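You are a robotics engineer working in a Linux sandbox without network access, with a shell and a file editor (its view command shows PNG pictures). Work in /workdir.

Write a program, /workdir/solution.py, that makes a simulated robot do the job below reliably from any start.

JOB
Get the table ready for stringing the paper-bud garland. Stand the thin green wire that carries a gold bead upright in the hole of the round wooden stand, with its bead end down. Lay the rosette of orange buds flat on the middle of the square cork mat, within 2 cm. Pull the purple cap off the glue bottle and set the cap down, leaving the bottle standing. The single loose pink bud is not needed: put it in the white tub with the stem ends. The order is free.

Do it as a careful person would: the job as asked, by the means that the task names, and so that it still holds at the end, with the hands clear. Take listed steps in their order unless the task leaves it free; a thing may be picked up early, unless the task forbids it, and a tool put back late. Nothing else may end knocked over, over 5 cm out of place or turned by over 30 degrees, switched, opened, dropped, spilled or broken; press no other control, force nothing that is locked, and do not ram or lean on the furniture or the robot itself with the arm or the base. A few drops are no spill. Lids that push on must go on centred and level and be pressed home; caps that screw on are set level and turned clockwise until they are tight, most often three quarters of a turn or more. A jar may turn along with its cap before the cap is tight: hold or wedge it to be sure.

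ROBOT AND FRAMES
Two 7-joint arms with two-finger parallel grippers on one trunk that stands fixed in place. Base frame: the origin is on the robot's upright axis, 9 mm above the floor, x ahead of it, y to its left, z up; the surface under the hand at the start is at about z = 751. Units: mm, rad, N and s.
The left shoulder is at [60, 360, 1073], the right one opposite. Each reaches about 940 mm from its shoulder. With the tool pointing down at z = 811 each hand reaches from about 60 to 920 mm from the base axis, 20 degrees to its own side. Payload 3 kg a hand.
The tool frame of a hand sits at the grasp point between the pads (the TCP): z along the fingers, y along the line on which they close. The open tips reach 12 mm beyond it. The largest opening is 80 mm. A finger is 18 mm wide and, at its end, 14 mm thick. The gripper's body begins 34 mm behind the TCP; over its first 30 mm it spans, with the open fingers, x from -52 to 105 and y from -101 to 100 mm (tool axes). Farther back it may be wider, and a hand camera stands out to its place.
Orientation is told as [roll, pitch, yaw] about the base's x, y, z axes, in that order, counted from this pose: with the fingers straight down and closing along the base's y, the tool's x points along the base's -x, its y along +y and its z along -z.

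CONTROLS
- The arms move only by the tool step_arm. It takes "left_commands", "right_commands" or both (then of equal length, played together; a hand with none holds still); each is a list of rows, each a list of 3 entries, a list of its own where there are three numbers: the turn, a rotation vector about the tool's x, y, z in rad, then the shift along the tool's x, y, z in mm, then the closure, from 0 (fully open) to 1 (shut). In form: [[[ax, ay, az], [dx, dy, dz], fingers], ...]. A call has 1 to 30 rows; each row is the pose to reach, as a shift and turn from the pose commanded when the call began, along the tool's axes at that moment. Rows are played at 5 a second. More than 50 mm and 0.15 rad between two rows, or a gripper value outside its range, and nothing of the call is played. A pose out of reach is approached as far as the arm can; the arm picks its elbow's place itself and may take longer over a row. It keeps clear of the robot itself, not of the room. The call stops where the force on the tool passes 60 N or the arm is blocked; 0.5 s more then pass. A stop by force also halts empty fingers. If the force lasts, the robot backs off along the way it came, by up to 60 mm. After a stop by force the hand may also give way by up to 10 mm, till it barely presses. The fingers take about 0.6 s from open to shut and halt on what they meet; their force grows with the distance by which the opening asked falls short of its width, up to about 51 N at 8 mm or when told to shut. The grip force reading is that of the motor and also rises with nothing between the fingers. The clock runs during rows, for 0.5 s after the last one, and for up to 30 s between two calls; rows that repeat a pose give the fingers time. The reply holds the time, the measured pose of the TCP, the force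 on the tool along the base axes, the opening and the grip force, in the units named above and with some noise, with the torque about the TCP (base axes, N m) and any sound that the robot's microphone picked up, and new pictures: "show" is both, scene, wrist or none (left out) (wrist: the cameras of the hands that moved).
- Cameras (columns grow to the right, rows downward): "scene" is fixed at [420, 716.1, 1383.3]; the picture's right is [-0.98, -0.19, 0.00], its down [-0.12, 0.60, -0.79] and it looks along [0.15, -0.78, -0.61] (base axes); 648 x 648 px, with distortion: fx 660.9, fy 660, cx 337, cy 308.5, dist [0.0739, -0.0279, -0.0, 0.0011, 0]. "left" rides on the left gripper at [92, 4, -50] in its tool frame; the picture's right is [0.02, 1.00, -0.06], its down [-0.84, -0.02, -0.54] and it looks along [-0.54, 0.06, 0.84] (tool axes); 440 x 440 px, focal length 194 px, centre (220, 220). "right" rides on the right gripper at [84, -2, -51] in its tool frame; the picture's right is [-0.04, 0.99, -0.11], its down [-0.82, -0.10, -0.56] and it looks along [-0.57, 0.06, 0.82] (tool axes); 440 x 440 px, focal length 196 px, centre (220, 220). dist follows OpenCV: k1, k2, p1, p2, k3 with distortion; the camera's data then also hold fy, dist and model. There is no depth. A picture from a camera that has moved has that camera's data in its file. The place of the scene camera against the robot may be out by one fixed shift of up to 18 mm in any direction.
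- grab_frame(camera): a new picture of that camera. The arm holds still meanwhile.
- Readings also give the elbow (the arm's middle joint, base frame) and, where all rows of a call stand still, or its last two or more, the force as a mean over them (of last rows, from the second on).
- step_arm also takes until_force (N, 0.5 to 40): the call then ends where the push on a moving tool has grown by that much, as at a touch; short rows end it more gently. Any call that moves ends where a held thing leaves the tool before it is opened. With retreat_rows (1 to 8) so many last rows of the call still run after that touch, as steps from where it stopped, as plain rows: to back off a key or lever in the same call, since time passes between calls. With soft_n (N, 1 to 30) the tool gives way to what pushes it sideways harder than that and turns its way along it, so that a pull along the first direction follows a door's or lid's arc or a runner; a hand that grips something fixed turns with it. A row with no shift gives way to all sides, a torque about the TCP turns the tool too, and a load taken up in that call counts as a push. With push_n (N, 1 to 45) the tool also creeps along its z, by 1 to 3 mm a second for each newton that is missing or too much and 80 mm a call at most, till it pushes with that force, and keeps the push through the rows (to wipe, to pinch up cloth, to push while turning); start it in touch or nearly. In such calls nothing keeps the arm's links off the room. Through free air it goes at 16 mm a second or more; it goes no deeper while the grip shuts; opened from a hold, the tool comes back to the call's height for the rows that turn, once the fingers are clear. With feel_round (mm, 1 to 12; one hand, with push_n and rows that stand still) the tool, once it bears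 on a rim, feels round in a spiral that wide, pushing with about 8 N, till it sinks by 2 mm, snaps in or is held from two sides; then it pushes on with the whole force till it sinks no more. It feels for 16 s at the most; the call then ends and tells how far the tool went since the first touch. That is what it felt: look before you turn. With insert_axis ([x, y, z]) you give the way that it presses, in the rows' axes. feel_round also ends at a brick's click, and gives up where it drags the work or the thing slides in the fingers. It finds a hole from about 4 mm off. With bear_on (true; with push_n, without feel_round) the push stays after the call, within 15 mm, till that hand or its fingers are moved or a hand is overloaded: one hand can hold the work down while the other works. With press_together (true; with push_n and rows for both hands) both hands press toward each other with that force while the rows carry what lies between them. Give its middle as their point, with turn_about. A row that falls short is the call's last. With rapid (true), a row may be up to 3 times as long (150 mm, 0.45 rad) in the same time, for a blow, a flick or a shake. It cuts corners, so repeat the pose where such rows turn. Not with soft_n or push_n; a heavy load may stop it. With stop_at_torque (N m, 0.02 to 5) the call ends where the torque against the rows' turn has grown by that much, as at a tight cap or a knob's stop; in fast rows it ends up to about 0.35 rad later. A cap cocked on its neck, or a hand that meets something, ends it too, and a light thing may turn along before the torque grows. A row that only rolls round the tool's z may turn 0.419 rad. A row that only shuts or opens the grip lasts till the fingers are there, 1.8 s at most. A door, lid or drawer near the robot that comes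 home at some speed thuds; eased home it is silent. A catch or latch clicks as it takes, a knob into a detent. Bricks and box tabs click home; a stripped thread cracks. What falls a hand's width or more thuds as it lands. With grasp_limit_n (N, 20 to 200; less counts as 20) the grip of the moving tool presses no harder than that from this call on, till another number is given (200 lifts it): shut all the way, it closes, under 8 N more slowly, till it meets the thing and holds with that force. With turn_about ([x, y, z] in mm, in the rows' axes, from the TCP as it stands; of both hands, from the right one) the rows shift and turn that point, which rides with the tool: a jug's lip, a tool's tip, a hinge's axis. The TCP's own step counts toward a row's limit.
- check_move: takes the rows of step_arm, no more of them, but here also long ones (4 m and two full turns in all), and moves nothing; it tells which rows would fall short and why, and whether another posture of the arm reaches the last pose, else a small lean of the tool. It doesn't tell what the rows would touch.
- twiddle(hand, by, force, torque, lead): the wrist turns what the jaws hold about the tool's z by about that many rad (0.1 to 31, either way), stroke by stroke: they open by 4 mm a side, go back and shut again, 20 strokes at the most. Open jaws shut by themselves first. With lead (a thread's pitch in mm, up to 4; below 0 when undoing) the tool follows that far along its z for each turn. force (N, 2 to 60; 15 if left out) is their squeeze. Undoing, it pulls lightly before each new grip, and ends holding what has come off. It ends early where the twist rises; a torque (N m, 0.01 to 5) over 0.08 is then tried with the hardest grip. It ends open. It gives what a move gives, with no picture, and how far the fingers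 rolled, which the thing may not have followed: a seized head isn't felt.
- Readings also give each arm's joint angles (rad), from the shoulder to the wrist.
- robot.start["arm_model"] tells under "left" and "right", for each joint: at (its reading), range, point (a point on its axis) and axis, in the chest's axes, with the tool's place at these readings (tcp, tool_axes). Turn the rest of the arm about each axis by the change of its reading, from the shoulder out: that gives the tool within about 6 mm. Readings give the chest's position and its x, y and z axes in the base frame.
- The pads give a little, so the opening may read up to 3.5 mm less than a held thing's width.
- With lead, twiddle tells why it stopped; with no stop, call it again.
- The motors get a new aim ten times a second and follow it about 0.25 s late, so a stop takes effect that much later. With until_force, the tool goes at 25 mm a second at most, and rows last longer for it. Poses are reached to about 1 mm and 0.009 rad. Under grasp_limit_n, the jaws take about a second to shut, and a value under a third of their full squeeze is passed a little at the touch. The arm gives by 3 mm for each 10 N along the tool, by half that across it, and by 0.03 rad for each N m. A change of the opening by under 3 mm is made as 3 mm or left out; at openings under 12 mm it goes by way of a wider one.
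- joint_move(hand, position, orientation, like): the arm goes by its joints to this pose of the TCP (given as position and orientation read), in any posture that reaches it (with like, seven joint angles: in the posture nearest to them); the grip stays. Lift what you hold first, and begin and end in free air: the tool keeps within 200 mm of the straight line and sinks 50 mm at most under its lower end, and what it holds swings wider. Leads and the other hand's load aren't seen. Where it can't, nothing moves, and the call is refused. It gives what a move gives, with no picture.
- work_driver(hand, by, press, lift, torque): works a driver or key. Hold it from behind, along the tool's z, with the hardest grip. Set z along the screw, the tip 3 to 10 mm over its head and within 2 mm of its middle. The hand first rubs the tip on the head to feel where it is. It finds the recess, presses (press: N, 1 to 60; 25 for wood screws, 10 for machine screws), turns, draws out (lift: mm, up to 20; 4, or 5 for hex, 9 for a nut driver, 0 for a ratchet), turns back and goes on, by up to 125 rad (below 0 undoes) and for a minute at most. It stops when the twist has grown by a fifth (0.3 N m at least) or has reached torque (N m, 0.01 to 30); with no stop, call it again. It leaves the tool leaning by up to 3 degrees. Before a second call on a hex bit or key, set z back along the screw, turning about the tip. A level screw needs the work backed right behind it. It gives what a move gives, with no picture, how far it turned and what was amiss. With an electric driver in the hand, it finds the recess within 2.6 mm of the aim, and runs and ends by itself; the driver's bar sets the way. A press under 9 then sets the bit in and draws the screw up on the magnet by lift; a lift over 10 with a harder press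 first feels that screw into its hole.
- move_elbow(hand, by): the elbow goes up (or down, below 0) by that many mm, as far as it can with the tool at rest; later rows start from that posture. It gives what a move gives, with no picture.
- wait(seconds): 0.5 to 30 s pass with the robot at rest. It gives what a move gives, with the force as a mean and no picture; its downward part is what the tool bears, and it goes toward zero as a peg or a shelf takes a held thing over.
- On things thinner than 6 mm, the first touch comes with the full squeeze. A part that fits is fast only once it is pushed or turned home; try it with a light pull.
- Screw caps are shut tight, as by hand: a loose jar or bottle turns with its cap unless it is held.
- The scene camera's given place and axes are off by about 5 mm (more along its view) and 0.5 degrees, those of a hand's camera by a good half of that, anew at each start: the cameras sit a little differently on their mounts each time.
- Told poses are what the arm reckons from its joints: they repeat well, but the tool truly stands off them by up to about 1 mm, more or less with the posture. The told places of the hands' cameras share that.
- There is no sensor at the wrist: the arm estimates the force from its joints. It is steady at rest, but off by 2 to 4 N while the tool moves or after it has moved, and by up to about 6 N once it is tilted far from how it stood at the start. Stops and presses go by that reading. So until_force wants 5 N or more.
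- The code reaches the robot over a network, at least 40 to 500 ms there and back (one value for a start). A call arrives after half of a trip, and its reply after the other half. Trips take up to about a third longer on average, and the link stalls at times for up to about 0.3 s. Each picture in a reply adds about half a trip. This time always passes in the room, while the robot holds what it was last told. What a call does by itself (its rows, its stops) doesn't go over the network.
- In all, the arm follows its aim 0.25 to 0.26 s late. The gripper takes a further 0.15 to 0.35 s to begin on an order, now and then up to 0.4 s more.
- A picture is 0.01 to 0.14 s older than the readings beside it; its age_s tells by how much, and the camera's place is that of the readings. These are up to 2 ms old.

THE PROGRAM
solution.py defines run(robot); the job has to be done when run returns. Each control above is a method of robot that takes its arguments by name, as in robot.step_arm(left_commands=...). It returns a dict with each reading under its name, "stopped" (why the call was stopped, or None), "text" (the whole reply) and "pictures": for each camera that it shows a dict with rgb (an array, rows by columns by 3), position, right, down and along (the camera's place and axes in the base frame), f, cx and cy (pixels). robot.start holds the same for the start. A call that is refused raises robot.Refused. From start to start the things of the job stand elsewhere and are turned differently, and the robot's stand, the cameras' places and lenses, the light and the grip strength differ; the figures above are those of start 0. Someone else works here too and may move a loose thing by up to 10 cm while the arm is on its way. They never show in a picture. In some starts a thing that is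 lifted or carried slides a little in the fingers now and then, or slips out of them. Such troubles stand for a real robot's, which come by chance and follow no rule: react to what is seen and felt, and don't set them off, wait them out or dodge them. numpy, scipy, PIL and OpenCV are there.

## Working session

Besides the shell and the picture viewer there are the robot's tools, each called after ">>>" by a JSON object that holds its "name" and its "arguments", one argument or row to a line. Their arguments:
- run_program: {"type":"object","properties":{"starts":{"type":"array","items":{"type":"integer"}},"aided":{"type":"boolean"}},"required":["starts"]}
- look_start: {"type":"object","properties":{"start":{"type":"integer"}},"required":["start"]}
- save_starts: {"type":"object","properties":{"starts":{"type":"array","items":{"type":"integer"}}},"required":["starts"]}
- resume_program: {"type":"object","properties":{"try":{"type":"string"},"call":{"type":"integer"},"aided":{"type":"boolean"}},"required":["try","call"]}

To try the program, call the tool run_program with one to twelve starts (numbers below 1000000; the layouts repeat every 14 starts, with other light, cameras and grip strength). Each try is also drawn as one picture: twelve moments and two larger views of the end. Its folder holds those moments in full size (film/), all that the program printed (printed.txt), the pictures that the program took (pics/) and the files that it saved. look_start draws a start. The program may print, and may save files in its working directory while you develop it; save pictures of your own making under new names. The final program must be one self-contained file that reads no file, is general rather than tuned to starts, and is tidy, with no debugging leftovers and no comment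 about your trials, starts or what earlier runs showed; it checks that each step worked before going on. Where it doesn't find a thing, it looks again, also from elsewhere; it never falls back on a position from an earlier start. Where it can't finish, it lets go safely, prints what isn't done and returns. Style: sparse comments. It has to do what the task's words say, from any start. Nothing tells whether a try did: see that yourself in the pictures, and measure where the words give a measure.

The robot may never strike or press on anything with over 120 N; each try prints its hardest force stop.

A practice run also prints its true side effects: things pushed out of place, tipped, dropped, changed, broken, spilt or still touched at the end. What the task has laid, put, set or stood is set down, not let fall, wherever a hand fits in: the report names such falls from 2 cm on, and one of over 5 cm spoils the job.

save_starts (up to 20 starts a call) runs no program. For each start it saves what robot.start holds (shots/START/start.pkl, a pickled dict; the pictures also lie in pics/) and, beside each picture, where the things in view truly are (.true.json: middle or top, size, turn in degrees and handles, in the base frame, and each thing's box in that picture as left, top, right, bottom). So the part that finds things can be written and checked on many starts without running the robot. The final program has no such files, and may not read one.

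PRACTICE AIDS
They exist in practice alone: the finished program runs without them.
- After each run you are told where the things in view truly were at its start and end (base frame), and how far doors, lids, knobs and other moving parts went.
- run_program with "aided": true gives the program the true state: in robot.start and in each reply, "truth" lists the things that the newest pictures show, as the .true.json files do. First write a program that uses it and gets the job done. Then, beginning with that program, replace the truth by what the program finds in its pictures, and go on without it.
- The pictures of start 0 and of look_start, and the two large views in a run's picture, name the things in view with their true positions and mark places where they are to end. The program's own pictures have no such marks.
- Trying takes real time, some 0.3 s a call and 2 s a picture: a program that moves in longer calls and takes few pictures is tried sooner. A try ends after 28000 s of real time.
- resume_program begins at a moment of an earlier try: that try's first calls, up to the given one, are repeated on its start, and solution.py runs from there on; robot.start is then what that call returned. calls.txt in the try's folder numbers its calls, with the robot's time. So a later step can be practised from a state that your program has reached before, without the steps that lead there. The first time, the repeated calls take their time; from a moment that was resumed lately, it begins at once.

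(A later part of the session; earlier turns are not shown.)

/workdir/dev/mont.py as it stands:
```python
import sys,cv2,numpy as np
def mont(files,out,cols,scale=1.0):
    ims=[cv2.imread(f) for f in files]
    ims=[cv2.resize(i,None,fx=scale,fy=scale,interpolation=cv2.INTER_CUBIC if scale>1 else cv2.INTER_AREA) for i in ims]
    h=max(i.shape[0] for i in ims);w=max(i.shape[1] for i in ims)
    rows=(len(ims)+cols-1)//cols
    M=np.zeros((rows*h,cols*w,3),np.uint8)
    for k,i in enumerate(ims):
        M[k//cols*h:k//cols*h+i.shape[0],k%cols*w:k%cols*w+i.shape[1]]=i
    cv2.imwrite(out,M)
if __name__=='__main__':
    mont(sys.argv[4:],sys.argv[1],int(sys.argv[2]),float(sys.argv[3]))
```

View /workdir/view/a.png

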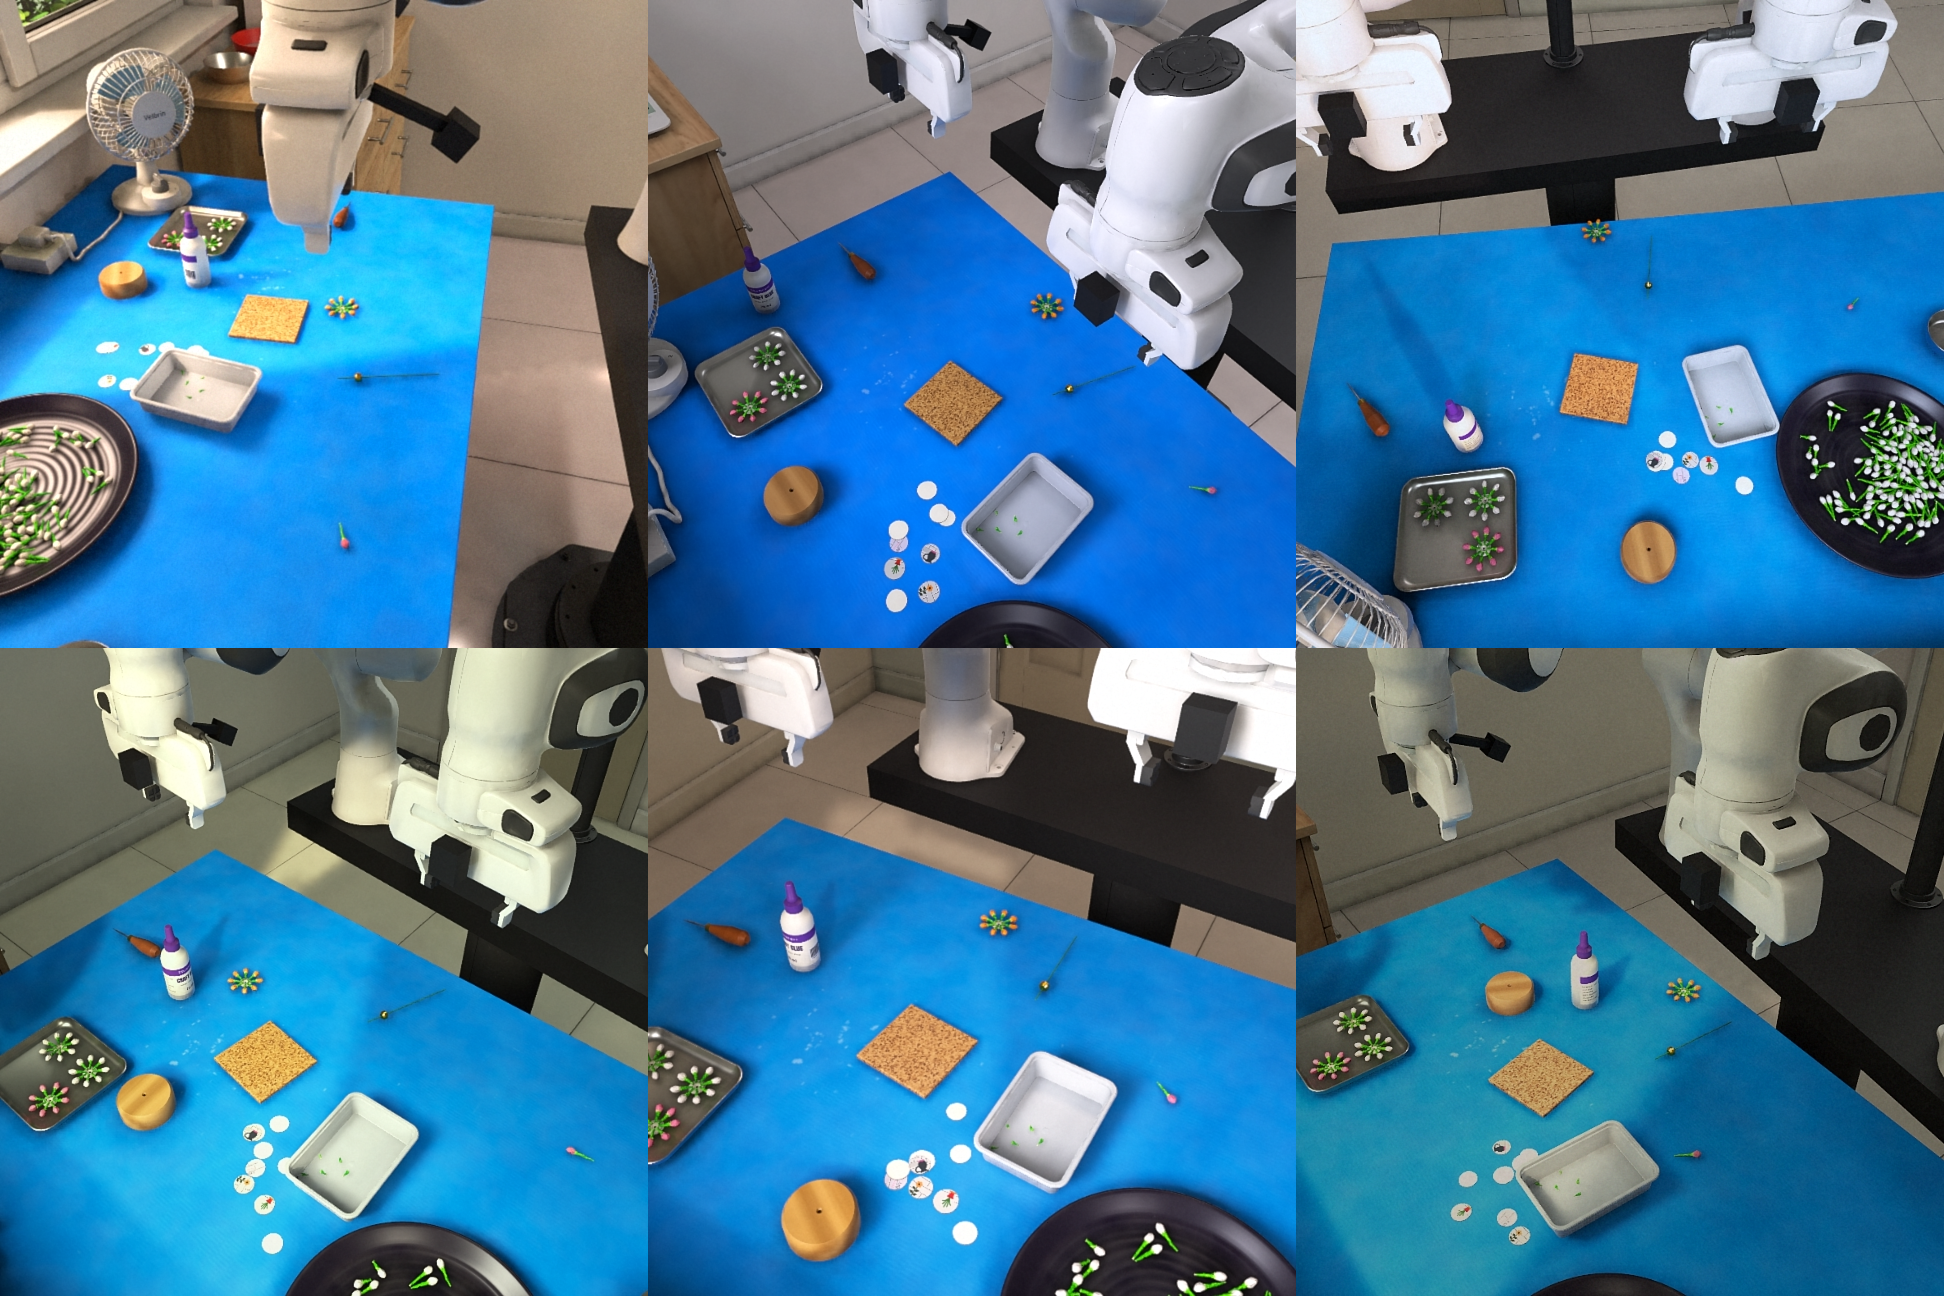

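View /workdir/view/b.png

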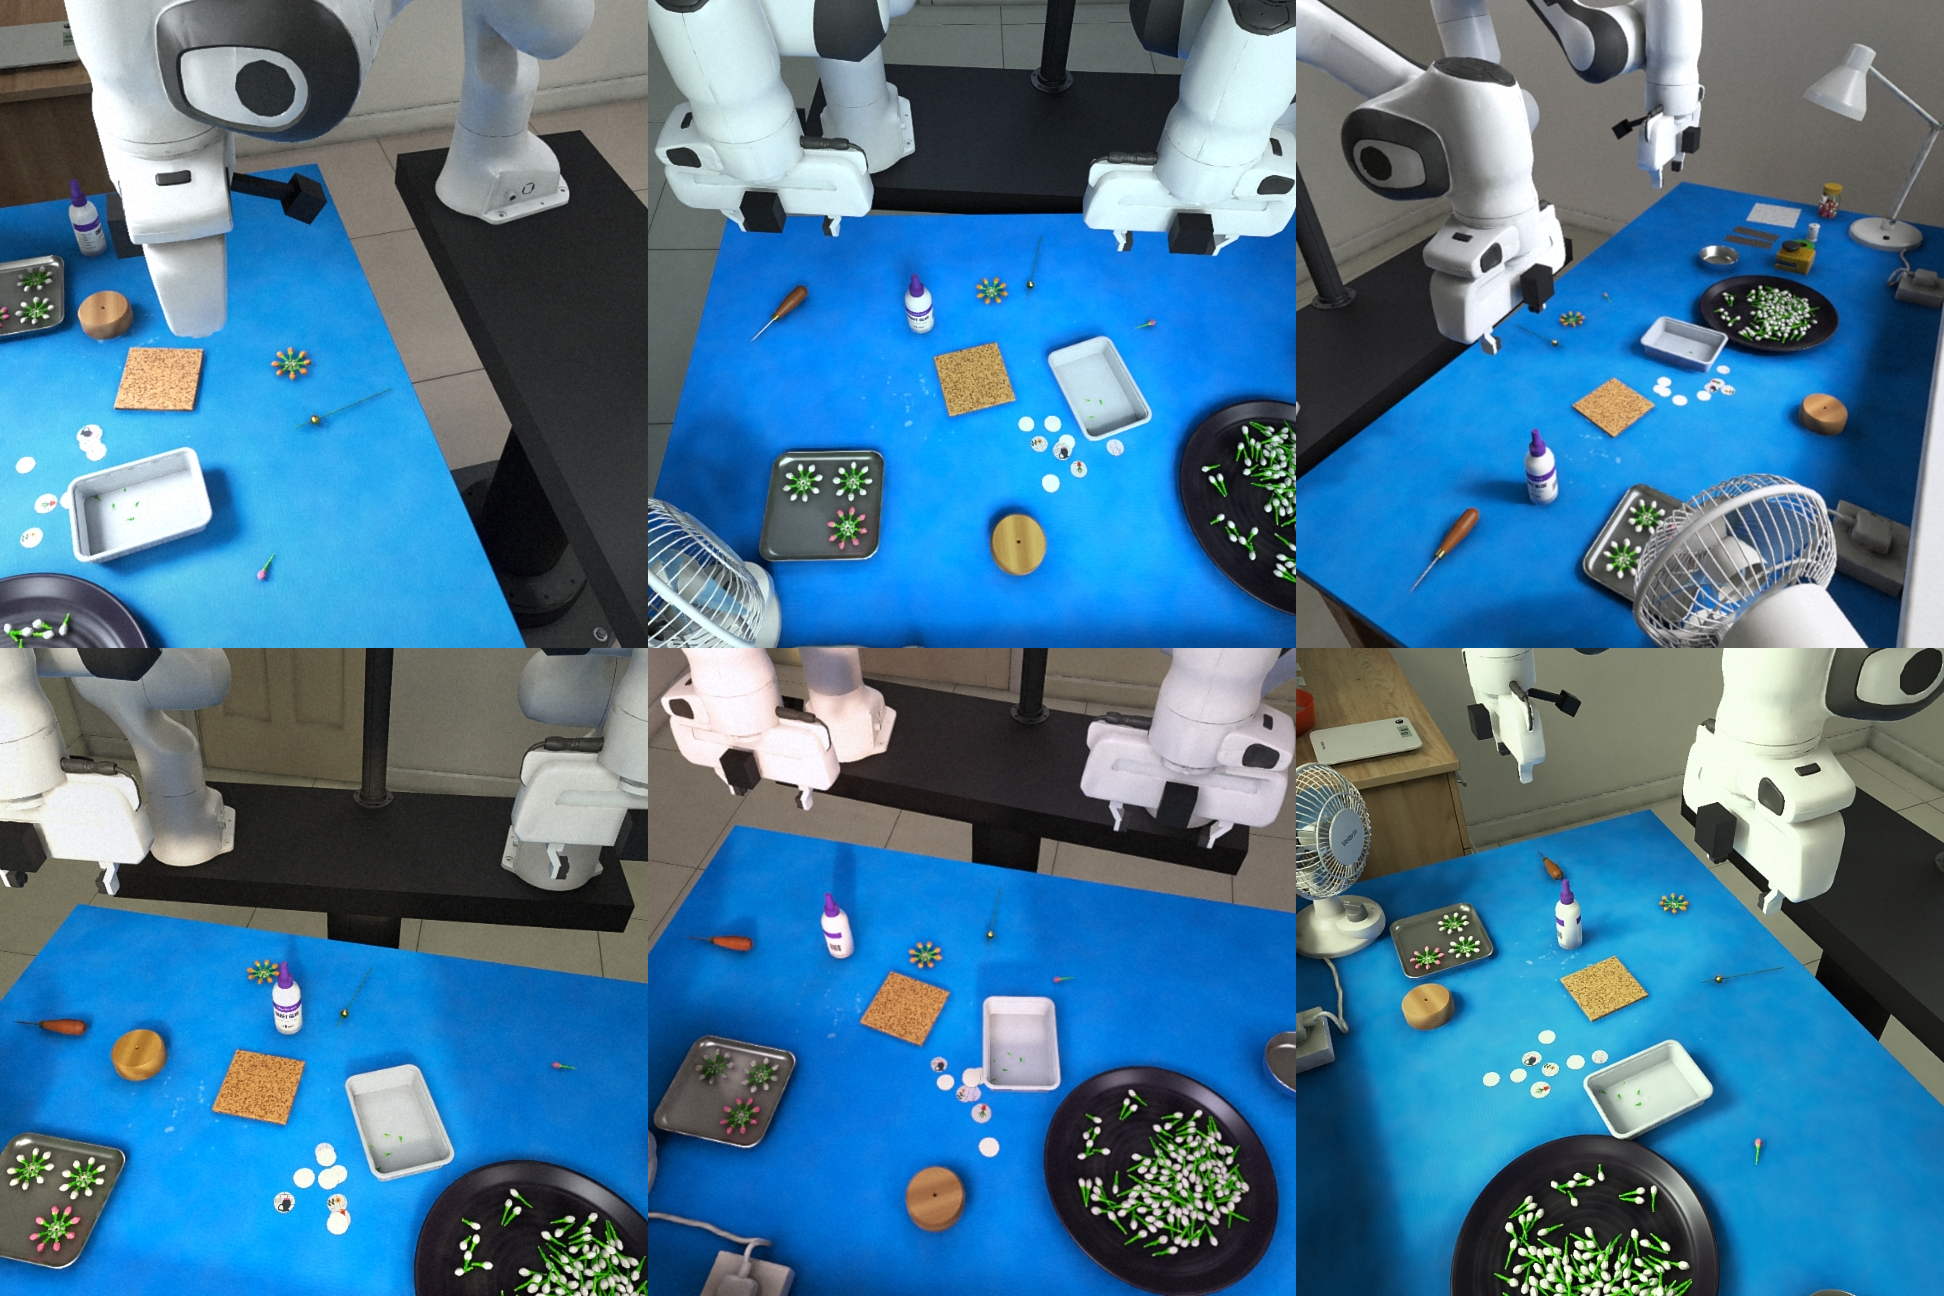

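```bash
cd /workdir; cat > dev/lib0.py <<'E'
import numpy as np, cv2, pickle, time
from scipy.spatial.transform import Rotation as Rot
R0=np.diag([-1.,1,-1])
def ori(r): return Rot.from_euler('xyz',r).as_matrix()@R0
def rpy(R): return Rot.from_matrix(R@R0.T).as_euler('xyz')
def rv(v): return Rot.from_rotvec(v).as_matrix()
def tool(yaw=0,pitch=0,spin=0):
    return rv([0,0,np.radians(yaw)])@rv([0,-np.radians(pitch),0])@R0@rv([0,0,np.radians(spin)])
class B:
    def __init__(s,robot):
        s.r=robot; s.last=robot.start; s.g={'left':0,'right':0}; s.log=[]
        for h in s.g: s.g[h]=0 if robot.start[h+'_finger_gap']>70 else 1
    def pose(s,h): return np.array(s.last[h+'_position']),ori(s.last[h+'_orientation'])
    def rows(s,h,p,R,g=None,step=45,ang=0.14):
        p0,Q=s.pose(h)
        if R is None: R=Q
        if g is not None: s.g[h]=g
        d=Q.T@(np.array(p)-p0); w=Rot.from_matrix(Q.T@R).as_rotvec()
        n=int(max(1,np.ceil(np.linalg.norm(d)/step),np.ceil(np.linalg.norm(w)/ang)))
        return [[list(w*(i+1)/n),list(d*(i+1)/n),s.g[h]] for i in range(n)]
    def go(s,h,p,R=None,g=None,step=45,ang=.14,hold=0,**k):
        rows=s.rows(h,p,R,g,step,ang); rows+=[rows[-1]]*hold
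        s.last=s.r.step_arm(**{h+'_commands':rows[:30]},**k)
        q,Q=s.pose(h)
        print(h,'->',np.round(p,1),'at',q,'ang',np.round(np.linalg.norm(Rot.from_matrix(Q.T@(R if R is not None else Q)).as_rotvec()),3),'F',s.last[h+'_contact_force'],'gap',s.last[h+'_finger_gap'],s.last[h+'_grasp_force'],'stop',s.last['stopped'],'q',s.last[h+'_joint angles'])
        if len(rows)>30 and not s.last['stopped']: return s.go(h,p,R,g,step,ang,hold,**k)
        return s.last
    def grip(s,h,g,n=4,**k):
        s.g[h]=g
        s.last=s.r.step_arm(**{h+'_commands':[[[0,0,0],[0,0,0],g]]*n},**k)
        print(h,'grip',g,'gap',s.last[h+'_finger_gap'],s.last[h+'_grasp_force'],s.last[h+'_contact_force'],s.last['stopped'])
    def pic(s,c,tag=''):
        r=s.r.grab_frame(camera=c)
        s.log.append((tag,c,r)); print('pic',len(s.log),tag,c)
        return r
    def save(s): pickle.dump(s.log,open('log.pkl','wb'))
def truth(rep,name,near=None):
    T=rep['truth']; T=T['things'] if isinstance(T,dict) else T
    L=[t for t in T if t['name']==name and 'centre' in t]
    if near is not None: L.sort(key=lambda t:np.linalg.norm(np.array(t['centre'][:2])-near))
    return L[0]
E
cat dev/lib0.py - > solution.py <<'E'
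def run(robot):
    b=B(robot)
    print(robot.start['truth'])
    z=751
    b.go('left',[493,314,z+120],tool()); r=b.pic('left','bud'); print(r.keys()); print(r['text'])
    b.go('left',[493,314,z+50],tool()); b.pic('left','bud')
    b.go('left',[500,75,z+120],tool()); b.pic('left','wire')
    b.go('left',[500,75,z+50],tool()); b.pic('left','wire')
    b.go('left',[510,75,z+40],tool(90)); b.pic('left','wire')
    b.go('left',[713,153,z+150],tool()); b.pic('left','tub')
    b.go('left',[500,350,z+300],tool())
    b.go('right',[568,-71,z+120],tool()); b.pic('right','ros')
    b.go('right',[568,-71,z+50],tool()); b.pic('right','ros')
    b.go('right',[670,-25,z+100],tool()); b.pic('right','mat')
    b.go('right',[690,-130,z+150],tool(20,20)); b.pic('right','bottle')
    b.go('right',[720,-125,z+120],tool(20,45)); b.pic('right','bottle')
    b.go('right',[720,-125,z+220],tool(20,45))
    print(robot.check_move(right_commands=b.rows('right',[920,-63,z+170],tool(20,55)))['text'])
    b.go('right',[920,-63,z+200],tool(20,45)); b.pic('right','stand'); b.pic('scene')
    print(b.last['text'])
    b.save()
E
```

```text
(no output)
```

>>> {"name": "run_program", "arguments": {
  "starts": [0],
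  "aided": true
}}

```text
start 0: the program ran to its end; ended at 31 s after 28 calls; force stops 0; side effects: none; picture: runs/002_start0/film.png
truly, at the start (base frame, mm): garland wire middle [477.0, 67.0, 755.0], turned -72.0 degrees; wire stand middle [920.0, -63.0, 765.0], turned 115.0 degrees; bud rosette middle [568.0, -71.0, 755.0], turned -78.0 degrees; cork mat top [670.0, -25.0, 757.0], turned -91.0 degrees; glue bottle middle [809.0, -97.0, 813.0], turned 62.0 degrees; dyed paper bud middle [493.0, 314.0, 754.0], turned -68.0 degrees; white tub middle [713.0, 153.0, 767.0], turned -98.0 degrees; awl middle [618.0, -356.0, 758.0], turned -92.0 degrees; glue cap middle [809.0, -97.0, 867.0], turned 62.0 degrees; bud rosette middle [827.0, -266.0, 759.0], turned -75.0 degrees; desk fan vanes middle [970.0, -326.0, 942.0], turned to 0.0 degrees (shut 0.0, open 180.0); bud rosette middle [829.0, -200.0, 759.0], turned -92.0 degrees; cork mat middle [670.0, -25.0, 754.0], turned -88.0 degrees; steel tray middle [857.0, -234.0, 758.0], turned -92.0 degrees; bud rosette middle [889.0, -203.0, 759.0], turned -58.0 degrees; medium-stemmed paper bud middle [769.0, 307.0, 759.0], turned 57.0 degrees
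truly, at the end (base frame, mm): garland wire middle [477.0, 67.0, 755.0], turned -72.0 degrees; wire stand middle [920.0, -63.0, 765.0], turned 115.0 degrees; bud rosette middle [568.0, -71.0, 755.0], turned -78.0 degrees; glue bottle middle [809.0, -97.0, 813.0], turned 62.0 degrees; dyed paper bud middle [493.0, 314.0, 754.0], turned -68.0 degrees; white tub middle [713.0, 153.0, 767.0], turned -98.0 degrees; glue cap middle [809.0, -97.0, 867.0], turned 62.0 degrees; desk fan plug middle [1092.0, -113.0, 784.0], turned -92.0 degrees; bud rosette middle [889.0, -203.0, 759.0], turned -58.0 degrees; white card disc middle [881.0, 82.0, 752.0], turned -135.0 degrees; printed card disc middle [875.0, 79.0, 751.0], turned -41.0 degrees; bud rosette middle [829.0, -200.0, 759.0], turned -92.0 degrees; printed card disc middle [822.0, 73.0, 751.0], turned -122.0 degrees; white card disc middle [796.0, 64.0, 751.0], turned -93.0 degrees; desk fan vanes middle [970.0, -326.0, 942.0], turned to 0.0 degrees (shut 0.0, open 180.0); steel tray middle [857.0, -234.0, 758.0], turned -92.0 degrees
truly, parts that move: desk fan vanes turns from 0 (shut) to 180 (open) degrees: 0 at the start, 0 to 0 on the way, 0 at the end
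 wire left
left -> [510  75 791] at [510.1  75.8 790.4] ang 0.004 F [-0.9, -0.2, 0.7] gap 79.9 0.0 stop None q [0.833, 0.485, -0.239, 2.26, 0.276, 0.419, 1.941]
pic 5 wire left
left -> [713 153 901] at [712.6 151.8 900.5] ang 0.009 F [-0.3, -0.1, -0.1] gap 79.9 0.0 stop None q [0.321, 0.606, -0.012, 1.649, 0.003, 0.888, 0.302]
pic 6 tub left
left -> [ 500  350 1051] at [ 499.3  349.6 1051.3] ang 0.005 F [-1.0, 0.4, 2.4] gap 79.9 0.1 stop None q [0.152, -0.302, -0.124, 2.45, -0.04, 0.993, 0.058]
right -> [568 -71 871] at [569.  -71.3 870.7] ang 0.002 F [-0.2, -1.4, 0.9] gap 79.9 0.1 stop None q [0.332, 0.405, 0.187, 2.089, -0.122, 0.66, 0.6]
pic 7 ros right
right -> [568 -71 801] at [567.3 -71.5 801.3] ang 0.0 F [-0.8, -0.6, 1.3] gap 79.9 0.1 stop None q [0.354, 0.55, 0.154, 2.079, -0.161, 0.525, 0.627]
pic 8 ros right
right -> [670 -25 851] at [670.2 -25.  851. ] ang 0.004 F [-1.5, -0.6, 0.3] gap 79.9 0.1 stop None q [0.37, 0.726, 0.155, 1.592, -0.138, 0.84, 0.581]
pic 9 mat right
right -> [ 690 -130  901] at [ 690.1 -130.7  901. ] ang 0.007 F [-0.6, -1.0, 1.5] gap 79.9 0.1 stop None q [0.143, 0.478, 0.197, 2.011, -0.227, 0.312, 0.157]
pic 10 bottle right
right -> [ 720 -125  871] at [ 719.5 -123.6  871.8] ang 0.002 F [-0.6, -2.4, 4.4] gap 79.9 0.0 stop None q [0.438, 0.668, -0.162, 2.046, -0.283, -0.368, 0.307]
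pic 11 bottle right
right -> [ 720 -125  971] at [ 720.3 -126.6  970. ] ang 0.003 F [0.2, -2.0, 1.6] gap 79.9 0.2 stop None q [0.339, 0.435, -0.061, 2.098, -0.342, -0.185, 0.307]
every row is in reach
right -> [920 -63 951] at [920.2 -63.1 951.2] ang 0.003 F [-0.2, -2.1, 3.6] gap 79.9 0.1 stop None q [0.229, 1.141, 0.183, 0.895, -0.269, 0.337, 0.105]
pic 12 stand right
pic 13  scene
t: 30.0
left_position: [500.0, 349.6, 1050.7]
left_orientation: [-0.002, 0.004, 0.0]
left_contact_force: [-0.7, 1.0, -0.2]
left_moment: [-0.14, -0.17, 0.04]
left_finger_gap: 79.9
left_grasp_force: 0.2
left_joint angles: [0.152, -0.3, -0.124, 2.449, -0.042, 0.995, 0.058]
left_elbow: [45.9, 372.0, 1399.0]
right_position: [920.2, -63.1, 951.2]
right_orientation: [0.0, -0.783, 0.351]
right_contact_force: [-0.2, -2.1, 3.6]
right_moment: [0.14, 0.45, 0.36]
right_finger_gap: 79.9
right_grasp_force: 0.1
right_joint angles: [0.229, 1.141, 0.183, 0.895, -0.269, 0.337, 0.105]
right_elbow: [369.0, -273.2, 1131.1]
right joints allow a turn about the tool's z of: [2.269, -4.014]
chest position: [0.3, 0.1, 1073.1]
chest axes: [[1.0, 0.0, -0.0001], [0.0, 1.0, 0.0], [0.0001, 0.0, 1.0]]
```

```bash
cd /workdir; ls runs/002_start0 runs/002_start0/pics runs/002_start0/film; head -c 5000 runs/002_start0/printed.txt | tail -c 2600; cat runs/002_start0/calls.txt | head; python3 dev/mont.py view/a.png 3 1.5 $(ls runs/002_start0/pics/*.png | grep -v 000_ | head -6); python3 dev/mont.py view/b.png 3 1.5 $(ls runs/002_start0/pics/*.png | grep -v 000_ | tail -7 | head -6)
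```

```text
runs/002_start0:
calls.txt
film
film.png
log.pkl
pics
printed.txt
solution.py

runs/002_start0/film:
00_0s.png
01_6s.png
02_6s.png
03_11s.png
04_17s.png
05_17s.png
06_22s.png
07_22s.png
08_28s.png
09_31s.png
10_31s.png
11_31s.png

runs/002_start0/pics:
000_left.json
000_left.png
000_right.json
000_right.png
000_scene.json
000_scene.png
002_left.json
002_left.png
004_left.json
004_left.png
007_left.json
007_left.png
009_left.json
009_left.png
011_left.json
011_left.png
014_left.json
014_left.png
018_right.json
018_right.png
020_right.json
020_right.png
023_right.json
023_right.png
025_right.json
025_right.png
027_right.json
027_right.png
032_right.json
032_right.png
033_scene.json
033_scene.png
 bud left
dict_keys(['stopped', 'text', 'taken', 'truth', 'pictures'])
taken
left -> [493 314 801] at [492.6 313.9 801.2] ang 0.002 F [-1.3, -1.4, -0.3] gap 79.9 0.1 stop None q [0.077, 0.271, 0.024, 2.597, -0.024, 0.276, 0.122]
pic 2 bud left
left -> [500  75 871] at [500.1  75.7 870.9] ang 0.004 F [-0.7, -1.0, 1.1] gap 79.9 0.0 stop None q [0.429, 0.262, 0.141, 2.314, -0.072, 0.572, 0.628]
pic 3 wire left
left -> [500  75 801] at [500.9  73.9 801.2] ang 0.004 F [-1.7, -0.5, 0.2] gap 79.9 0.0 stop None q [0.449, 0.433, 0.113, 2.295, -0.117, 0.415, 0.656]
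pic 4 wire left
left -> [510  75 791] at [510.1  75.8 790.4] ang 0.004 F [-0.9, -0.2, 0.7] gap 79.9 0.0 stop None q [0.833, 0.485, -0.239, 2.26, 0.276, 0.419, 1.941]
pic 5 wire left
left -> [713 153 901] at [712.6 151.8 900.5] ang 0.009 F [-0.3, -0.1, -0.1] gap 79.9 0.0 stop None q [0.321, 0.606, -0.012, 1.649, 0.003, 0.888, 0.302]
pic 6 tub left
left -> [ 500  350 1051] at [ 499.3  349.6 1051.3] ang 0.005 F [-1.0, 0.4, 2.4] gap 79.9 0.1 stop None q [0.152, -0.302, -0.124, 2.45, -0.04, 0.993, 0.058]
right -> [568 -71 871] at [569.  -71.3 870.7] ang 0.002 F [-0.2, -1.4, 0.9] gap 79.9 0.1 stop None q [0.332, 0.405, 0.187, 2.089, -0.122, 0.66, 0.6]
pic 7 ros right
right -> [568 -71 801] at [567.3 -71.5 801.3] ang 0.0 F [-0.8, -0.6, 1.3] gap 79.9 0.1 stop None q [0.354, 0.55, 0.154, 2.079, -0.161, 0.525, 0.627]
pic 8 ros right
right -> [670 -25 851] at [670.2 -25.  851. ] ang 0.004 F [-1.5, -0.6, 0.3] gap 79.9 0.1 stop None q [0.37, 0.726, 0.155, 1.592, -0.138, 0.84, 0.581]
pic 9 mat right
right -> [ 690 -130  901] at [ 690.1 -130.7  901. ] ang 0.007 F [-0.6, -1.0, 1.5] gap 79.9 0.1 stop None q [0.143, 0.478, 0.197, 2.011, -0.227, 0.312, 0.157]
pic 10 bottle right
right -> [ 720 -125  871] at [ 719.5 -123.6  871.8] ang 0.002 F [-0.6, -2.4, 4.4] gap 79.9 0.0 stop None q [0.438, 0.668, -0.162, 2.046, -0.283, -0.368, 0.307]
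pic 11 bottle right
right -> [ 720 -125  971] at [ 720.3 -126.6  970. ] ang 0.003 F [0.2, -2.0, 1.6] gap 79.9 0.2 stop None q [0.339, 0.435, -0.061, 2.098, -0.342, -0.185, 0.307]
every row is in reach
right -> [920 -63 951] at [920.2 -63.1 951.2] ang 0.003 F [-0.2, -2.1, 3.6] gap 79.9 0.1 stop None q [0.229, 1.141, 0.183, 0.895, -0.269, 0.337, 0.105]
pic 12 stand right
pic 13  scene
t: 30.0
left_position: [500.0, 349.6, 1050.7]
left_orientation: [-0.002, 0.004, 0.0]
left_contact_force: [-0.7, 1.0, -0.2]
left_moment: [-0.14, -0.17, 0.04]
left_finger_gap: 79.9
left_grasp_force: 0.2
left_joint angles: [0.152, -0.3, -0.124, 2.449, -0.042, 0.995, 0.058]
left_elbow: [45.9, 372.0, 1399.0]
right_po1 1.9 s step_arm
2 2.1 s grab_frame
3 3.3 s step_arm
4 3.6 s grab_frame
5 5.6 s step_arm
6 5.9 s grab_frame
7 7.1 s step_arm
8 7.3 s grab_frame
9 10.6 s step_arm
10 10.8 s grab_frame
```

View /workdir/view/a.png

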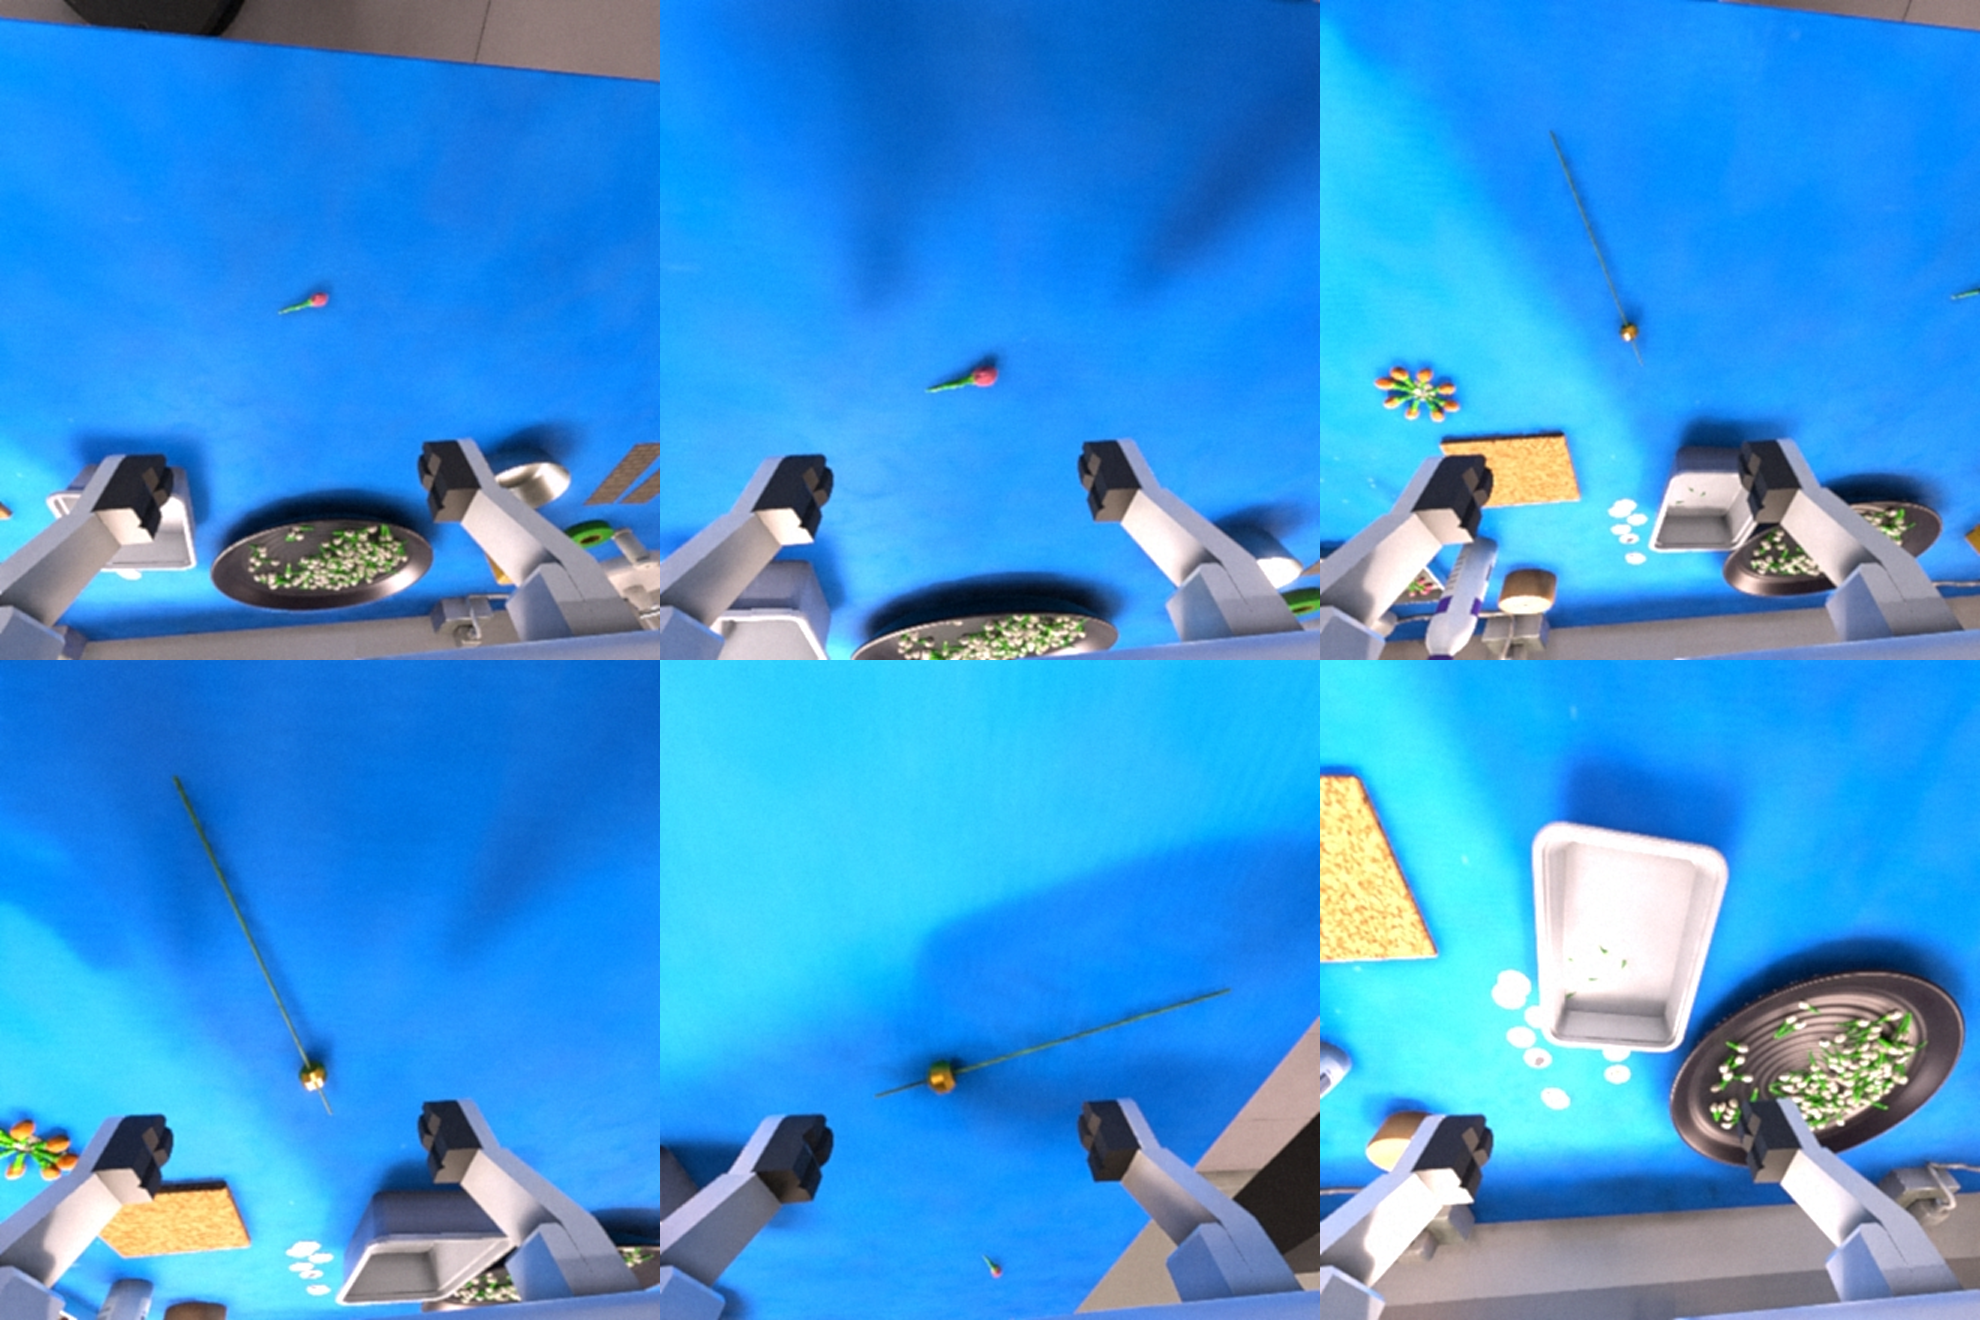

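View /workdir/view/b.png

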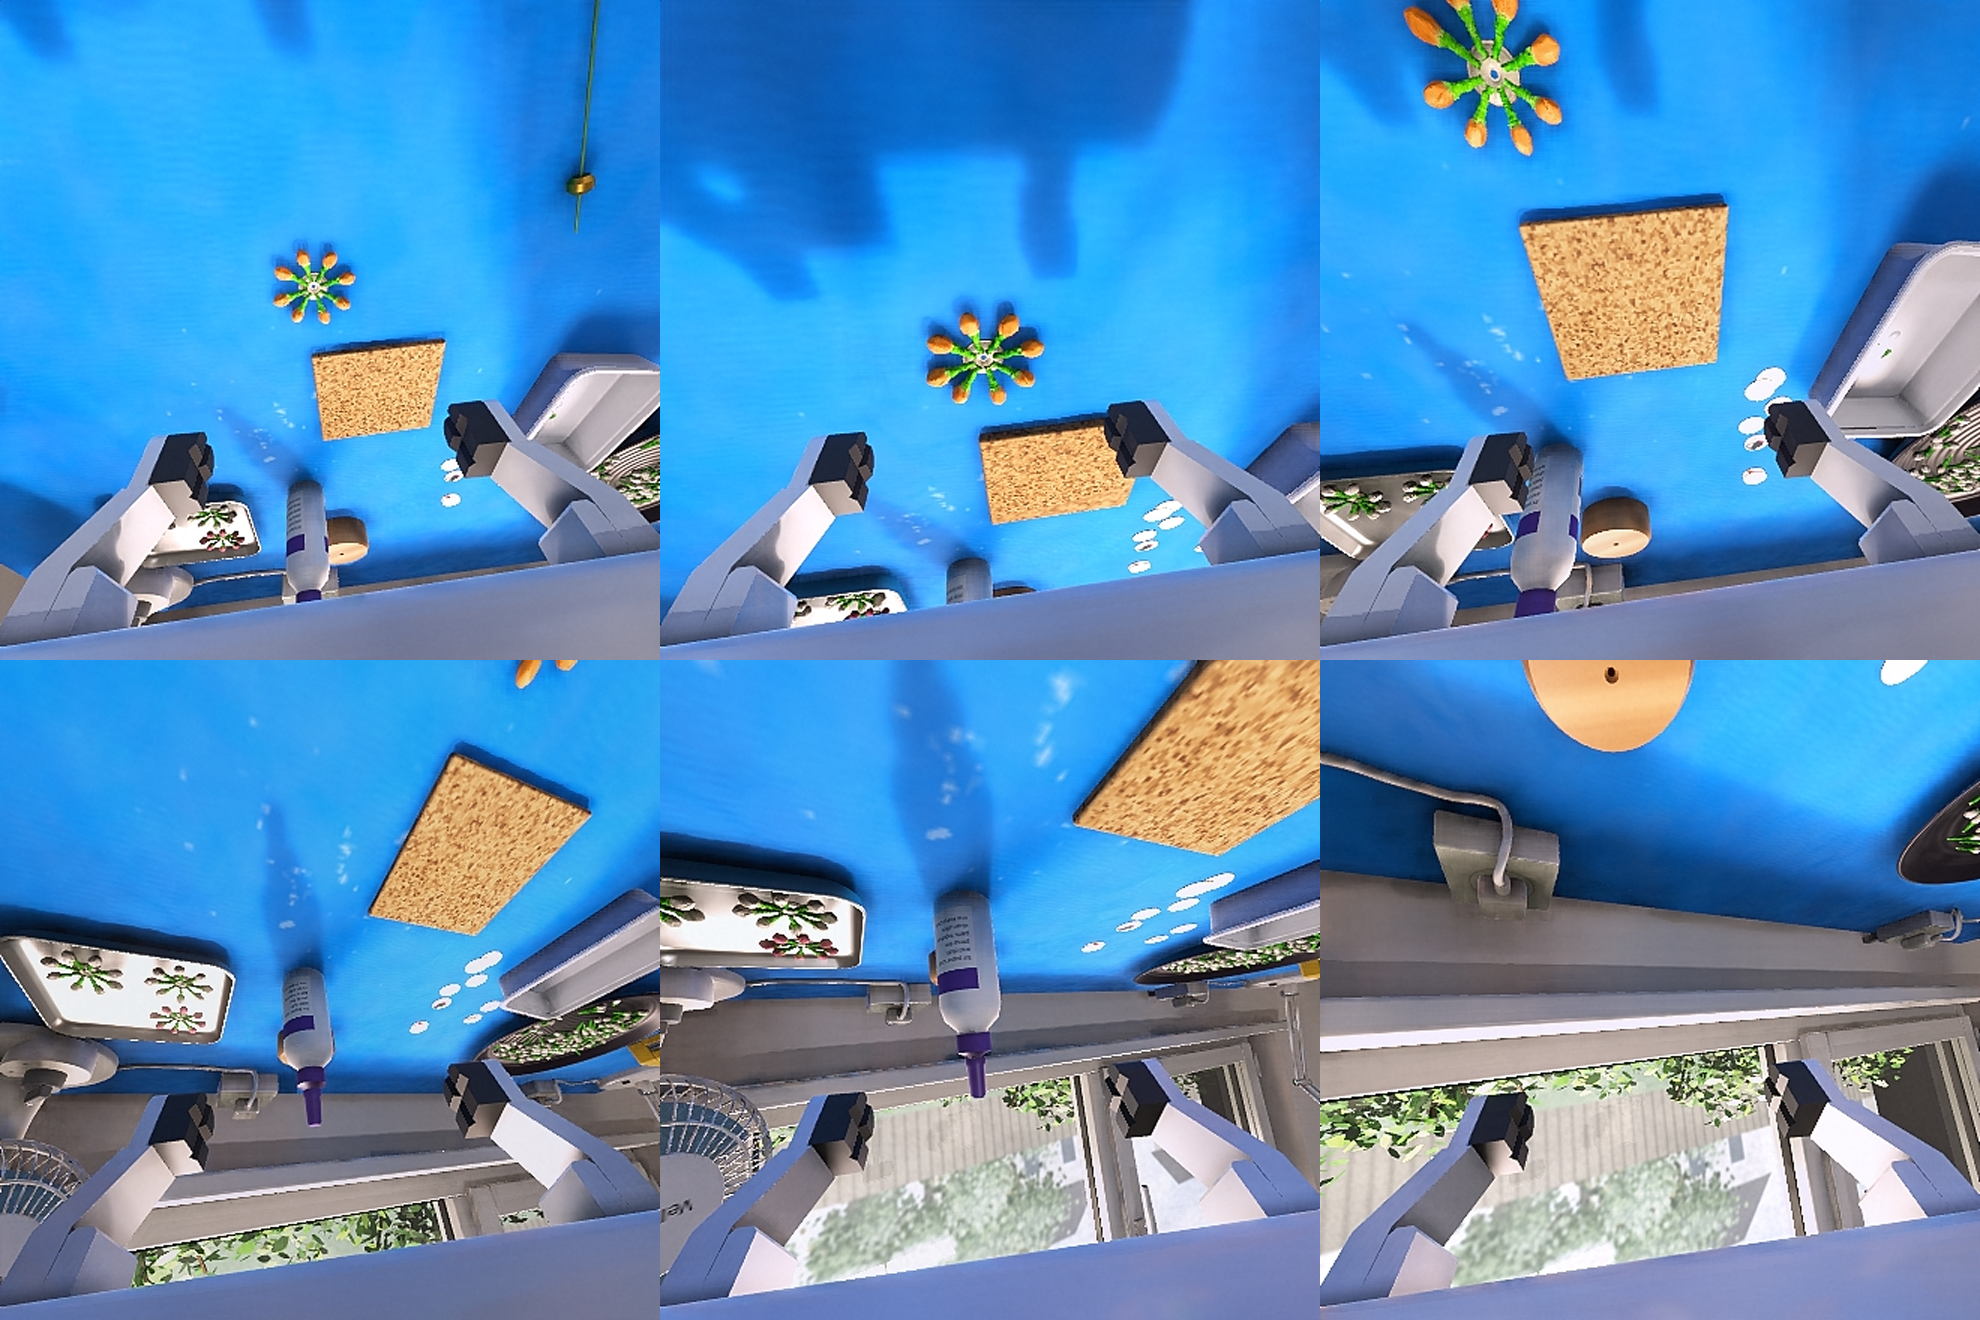

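```bash
cd /workdir; cat > dev/crop.py <<'E'
import sys,cv2,numpy as np
# crop.py out cols size  file:x,y,r ...
out,cols,size=sys.argv[1],int(sys.argv[2]),int(sys.argv[3])
ims=[]
for a in sys.argv[4:]:
    f,c=a.split(':'); x,y,r=map(int,c.split(','))
    i=cv2.copyMakeBorder(cv2.imread(f),r,r,r,r,0)[y:y+2*r,x:x+2*r]
    ims.append(cv2.resize(i,(size,size),interpolation=cv2.INTER_CUBIC))
while len(ims)%cols: ims.append(ims[0]*0)
cv2.imwrite(out,np.vstack([np.hstack(ims[k:k+cols]) for k in range(0,len(ims),cols)]))
E
P=runs/002_start0/pics; python3 dev/crop.py view/a.png 3 500 $P/020_right.png:120,315,45 $P/020_right.png:320,295,45 $P/011_left.png:180,278,40 $P/032_right.png:194,20,30 $P/027_right.png:205,245,55 $P/018_right.png:385,120,40
```

```text
(no output)
```

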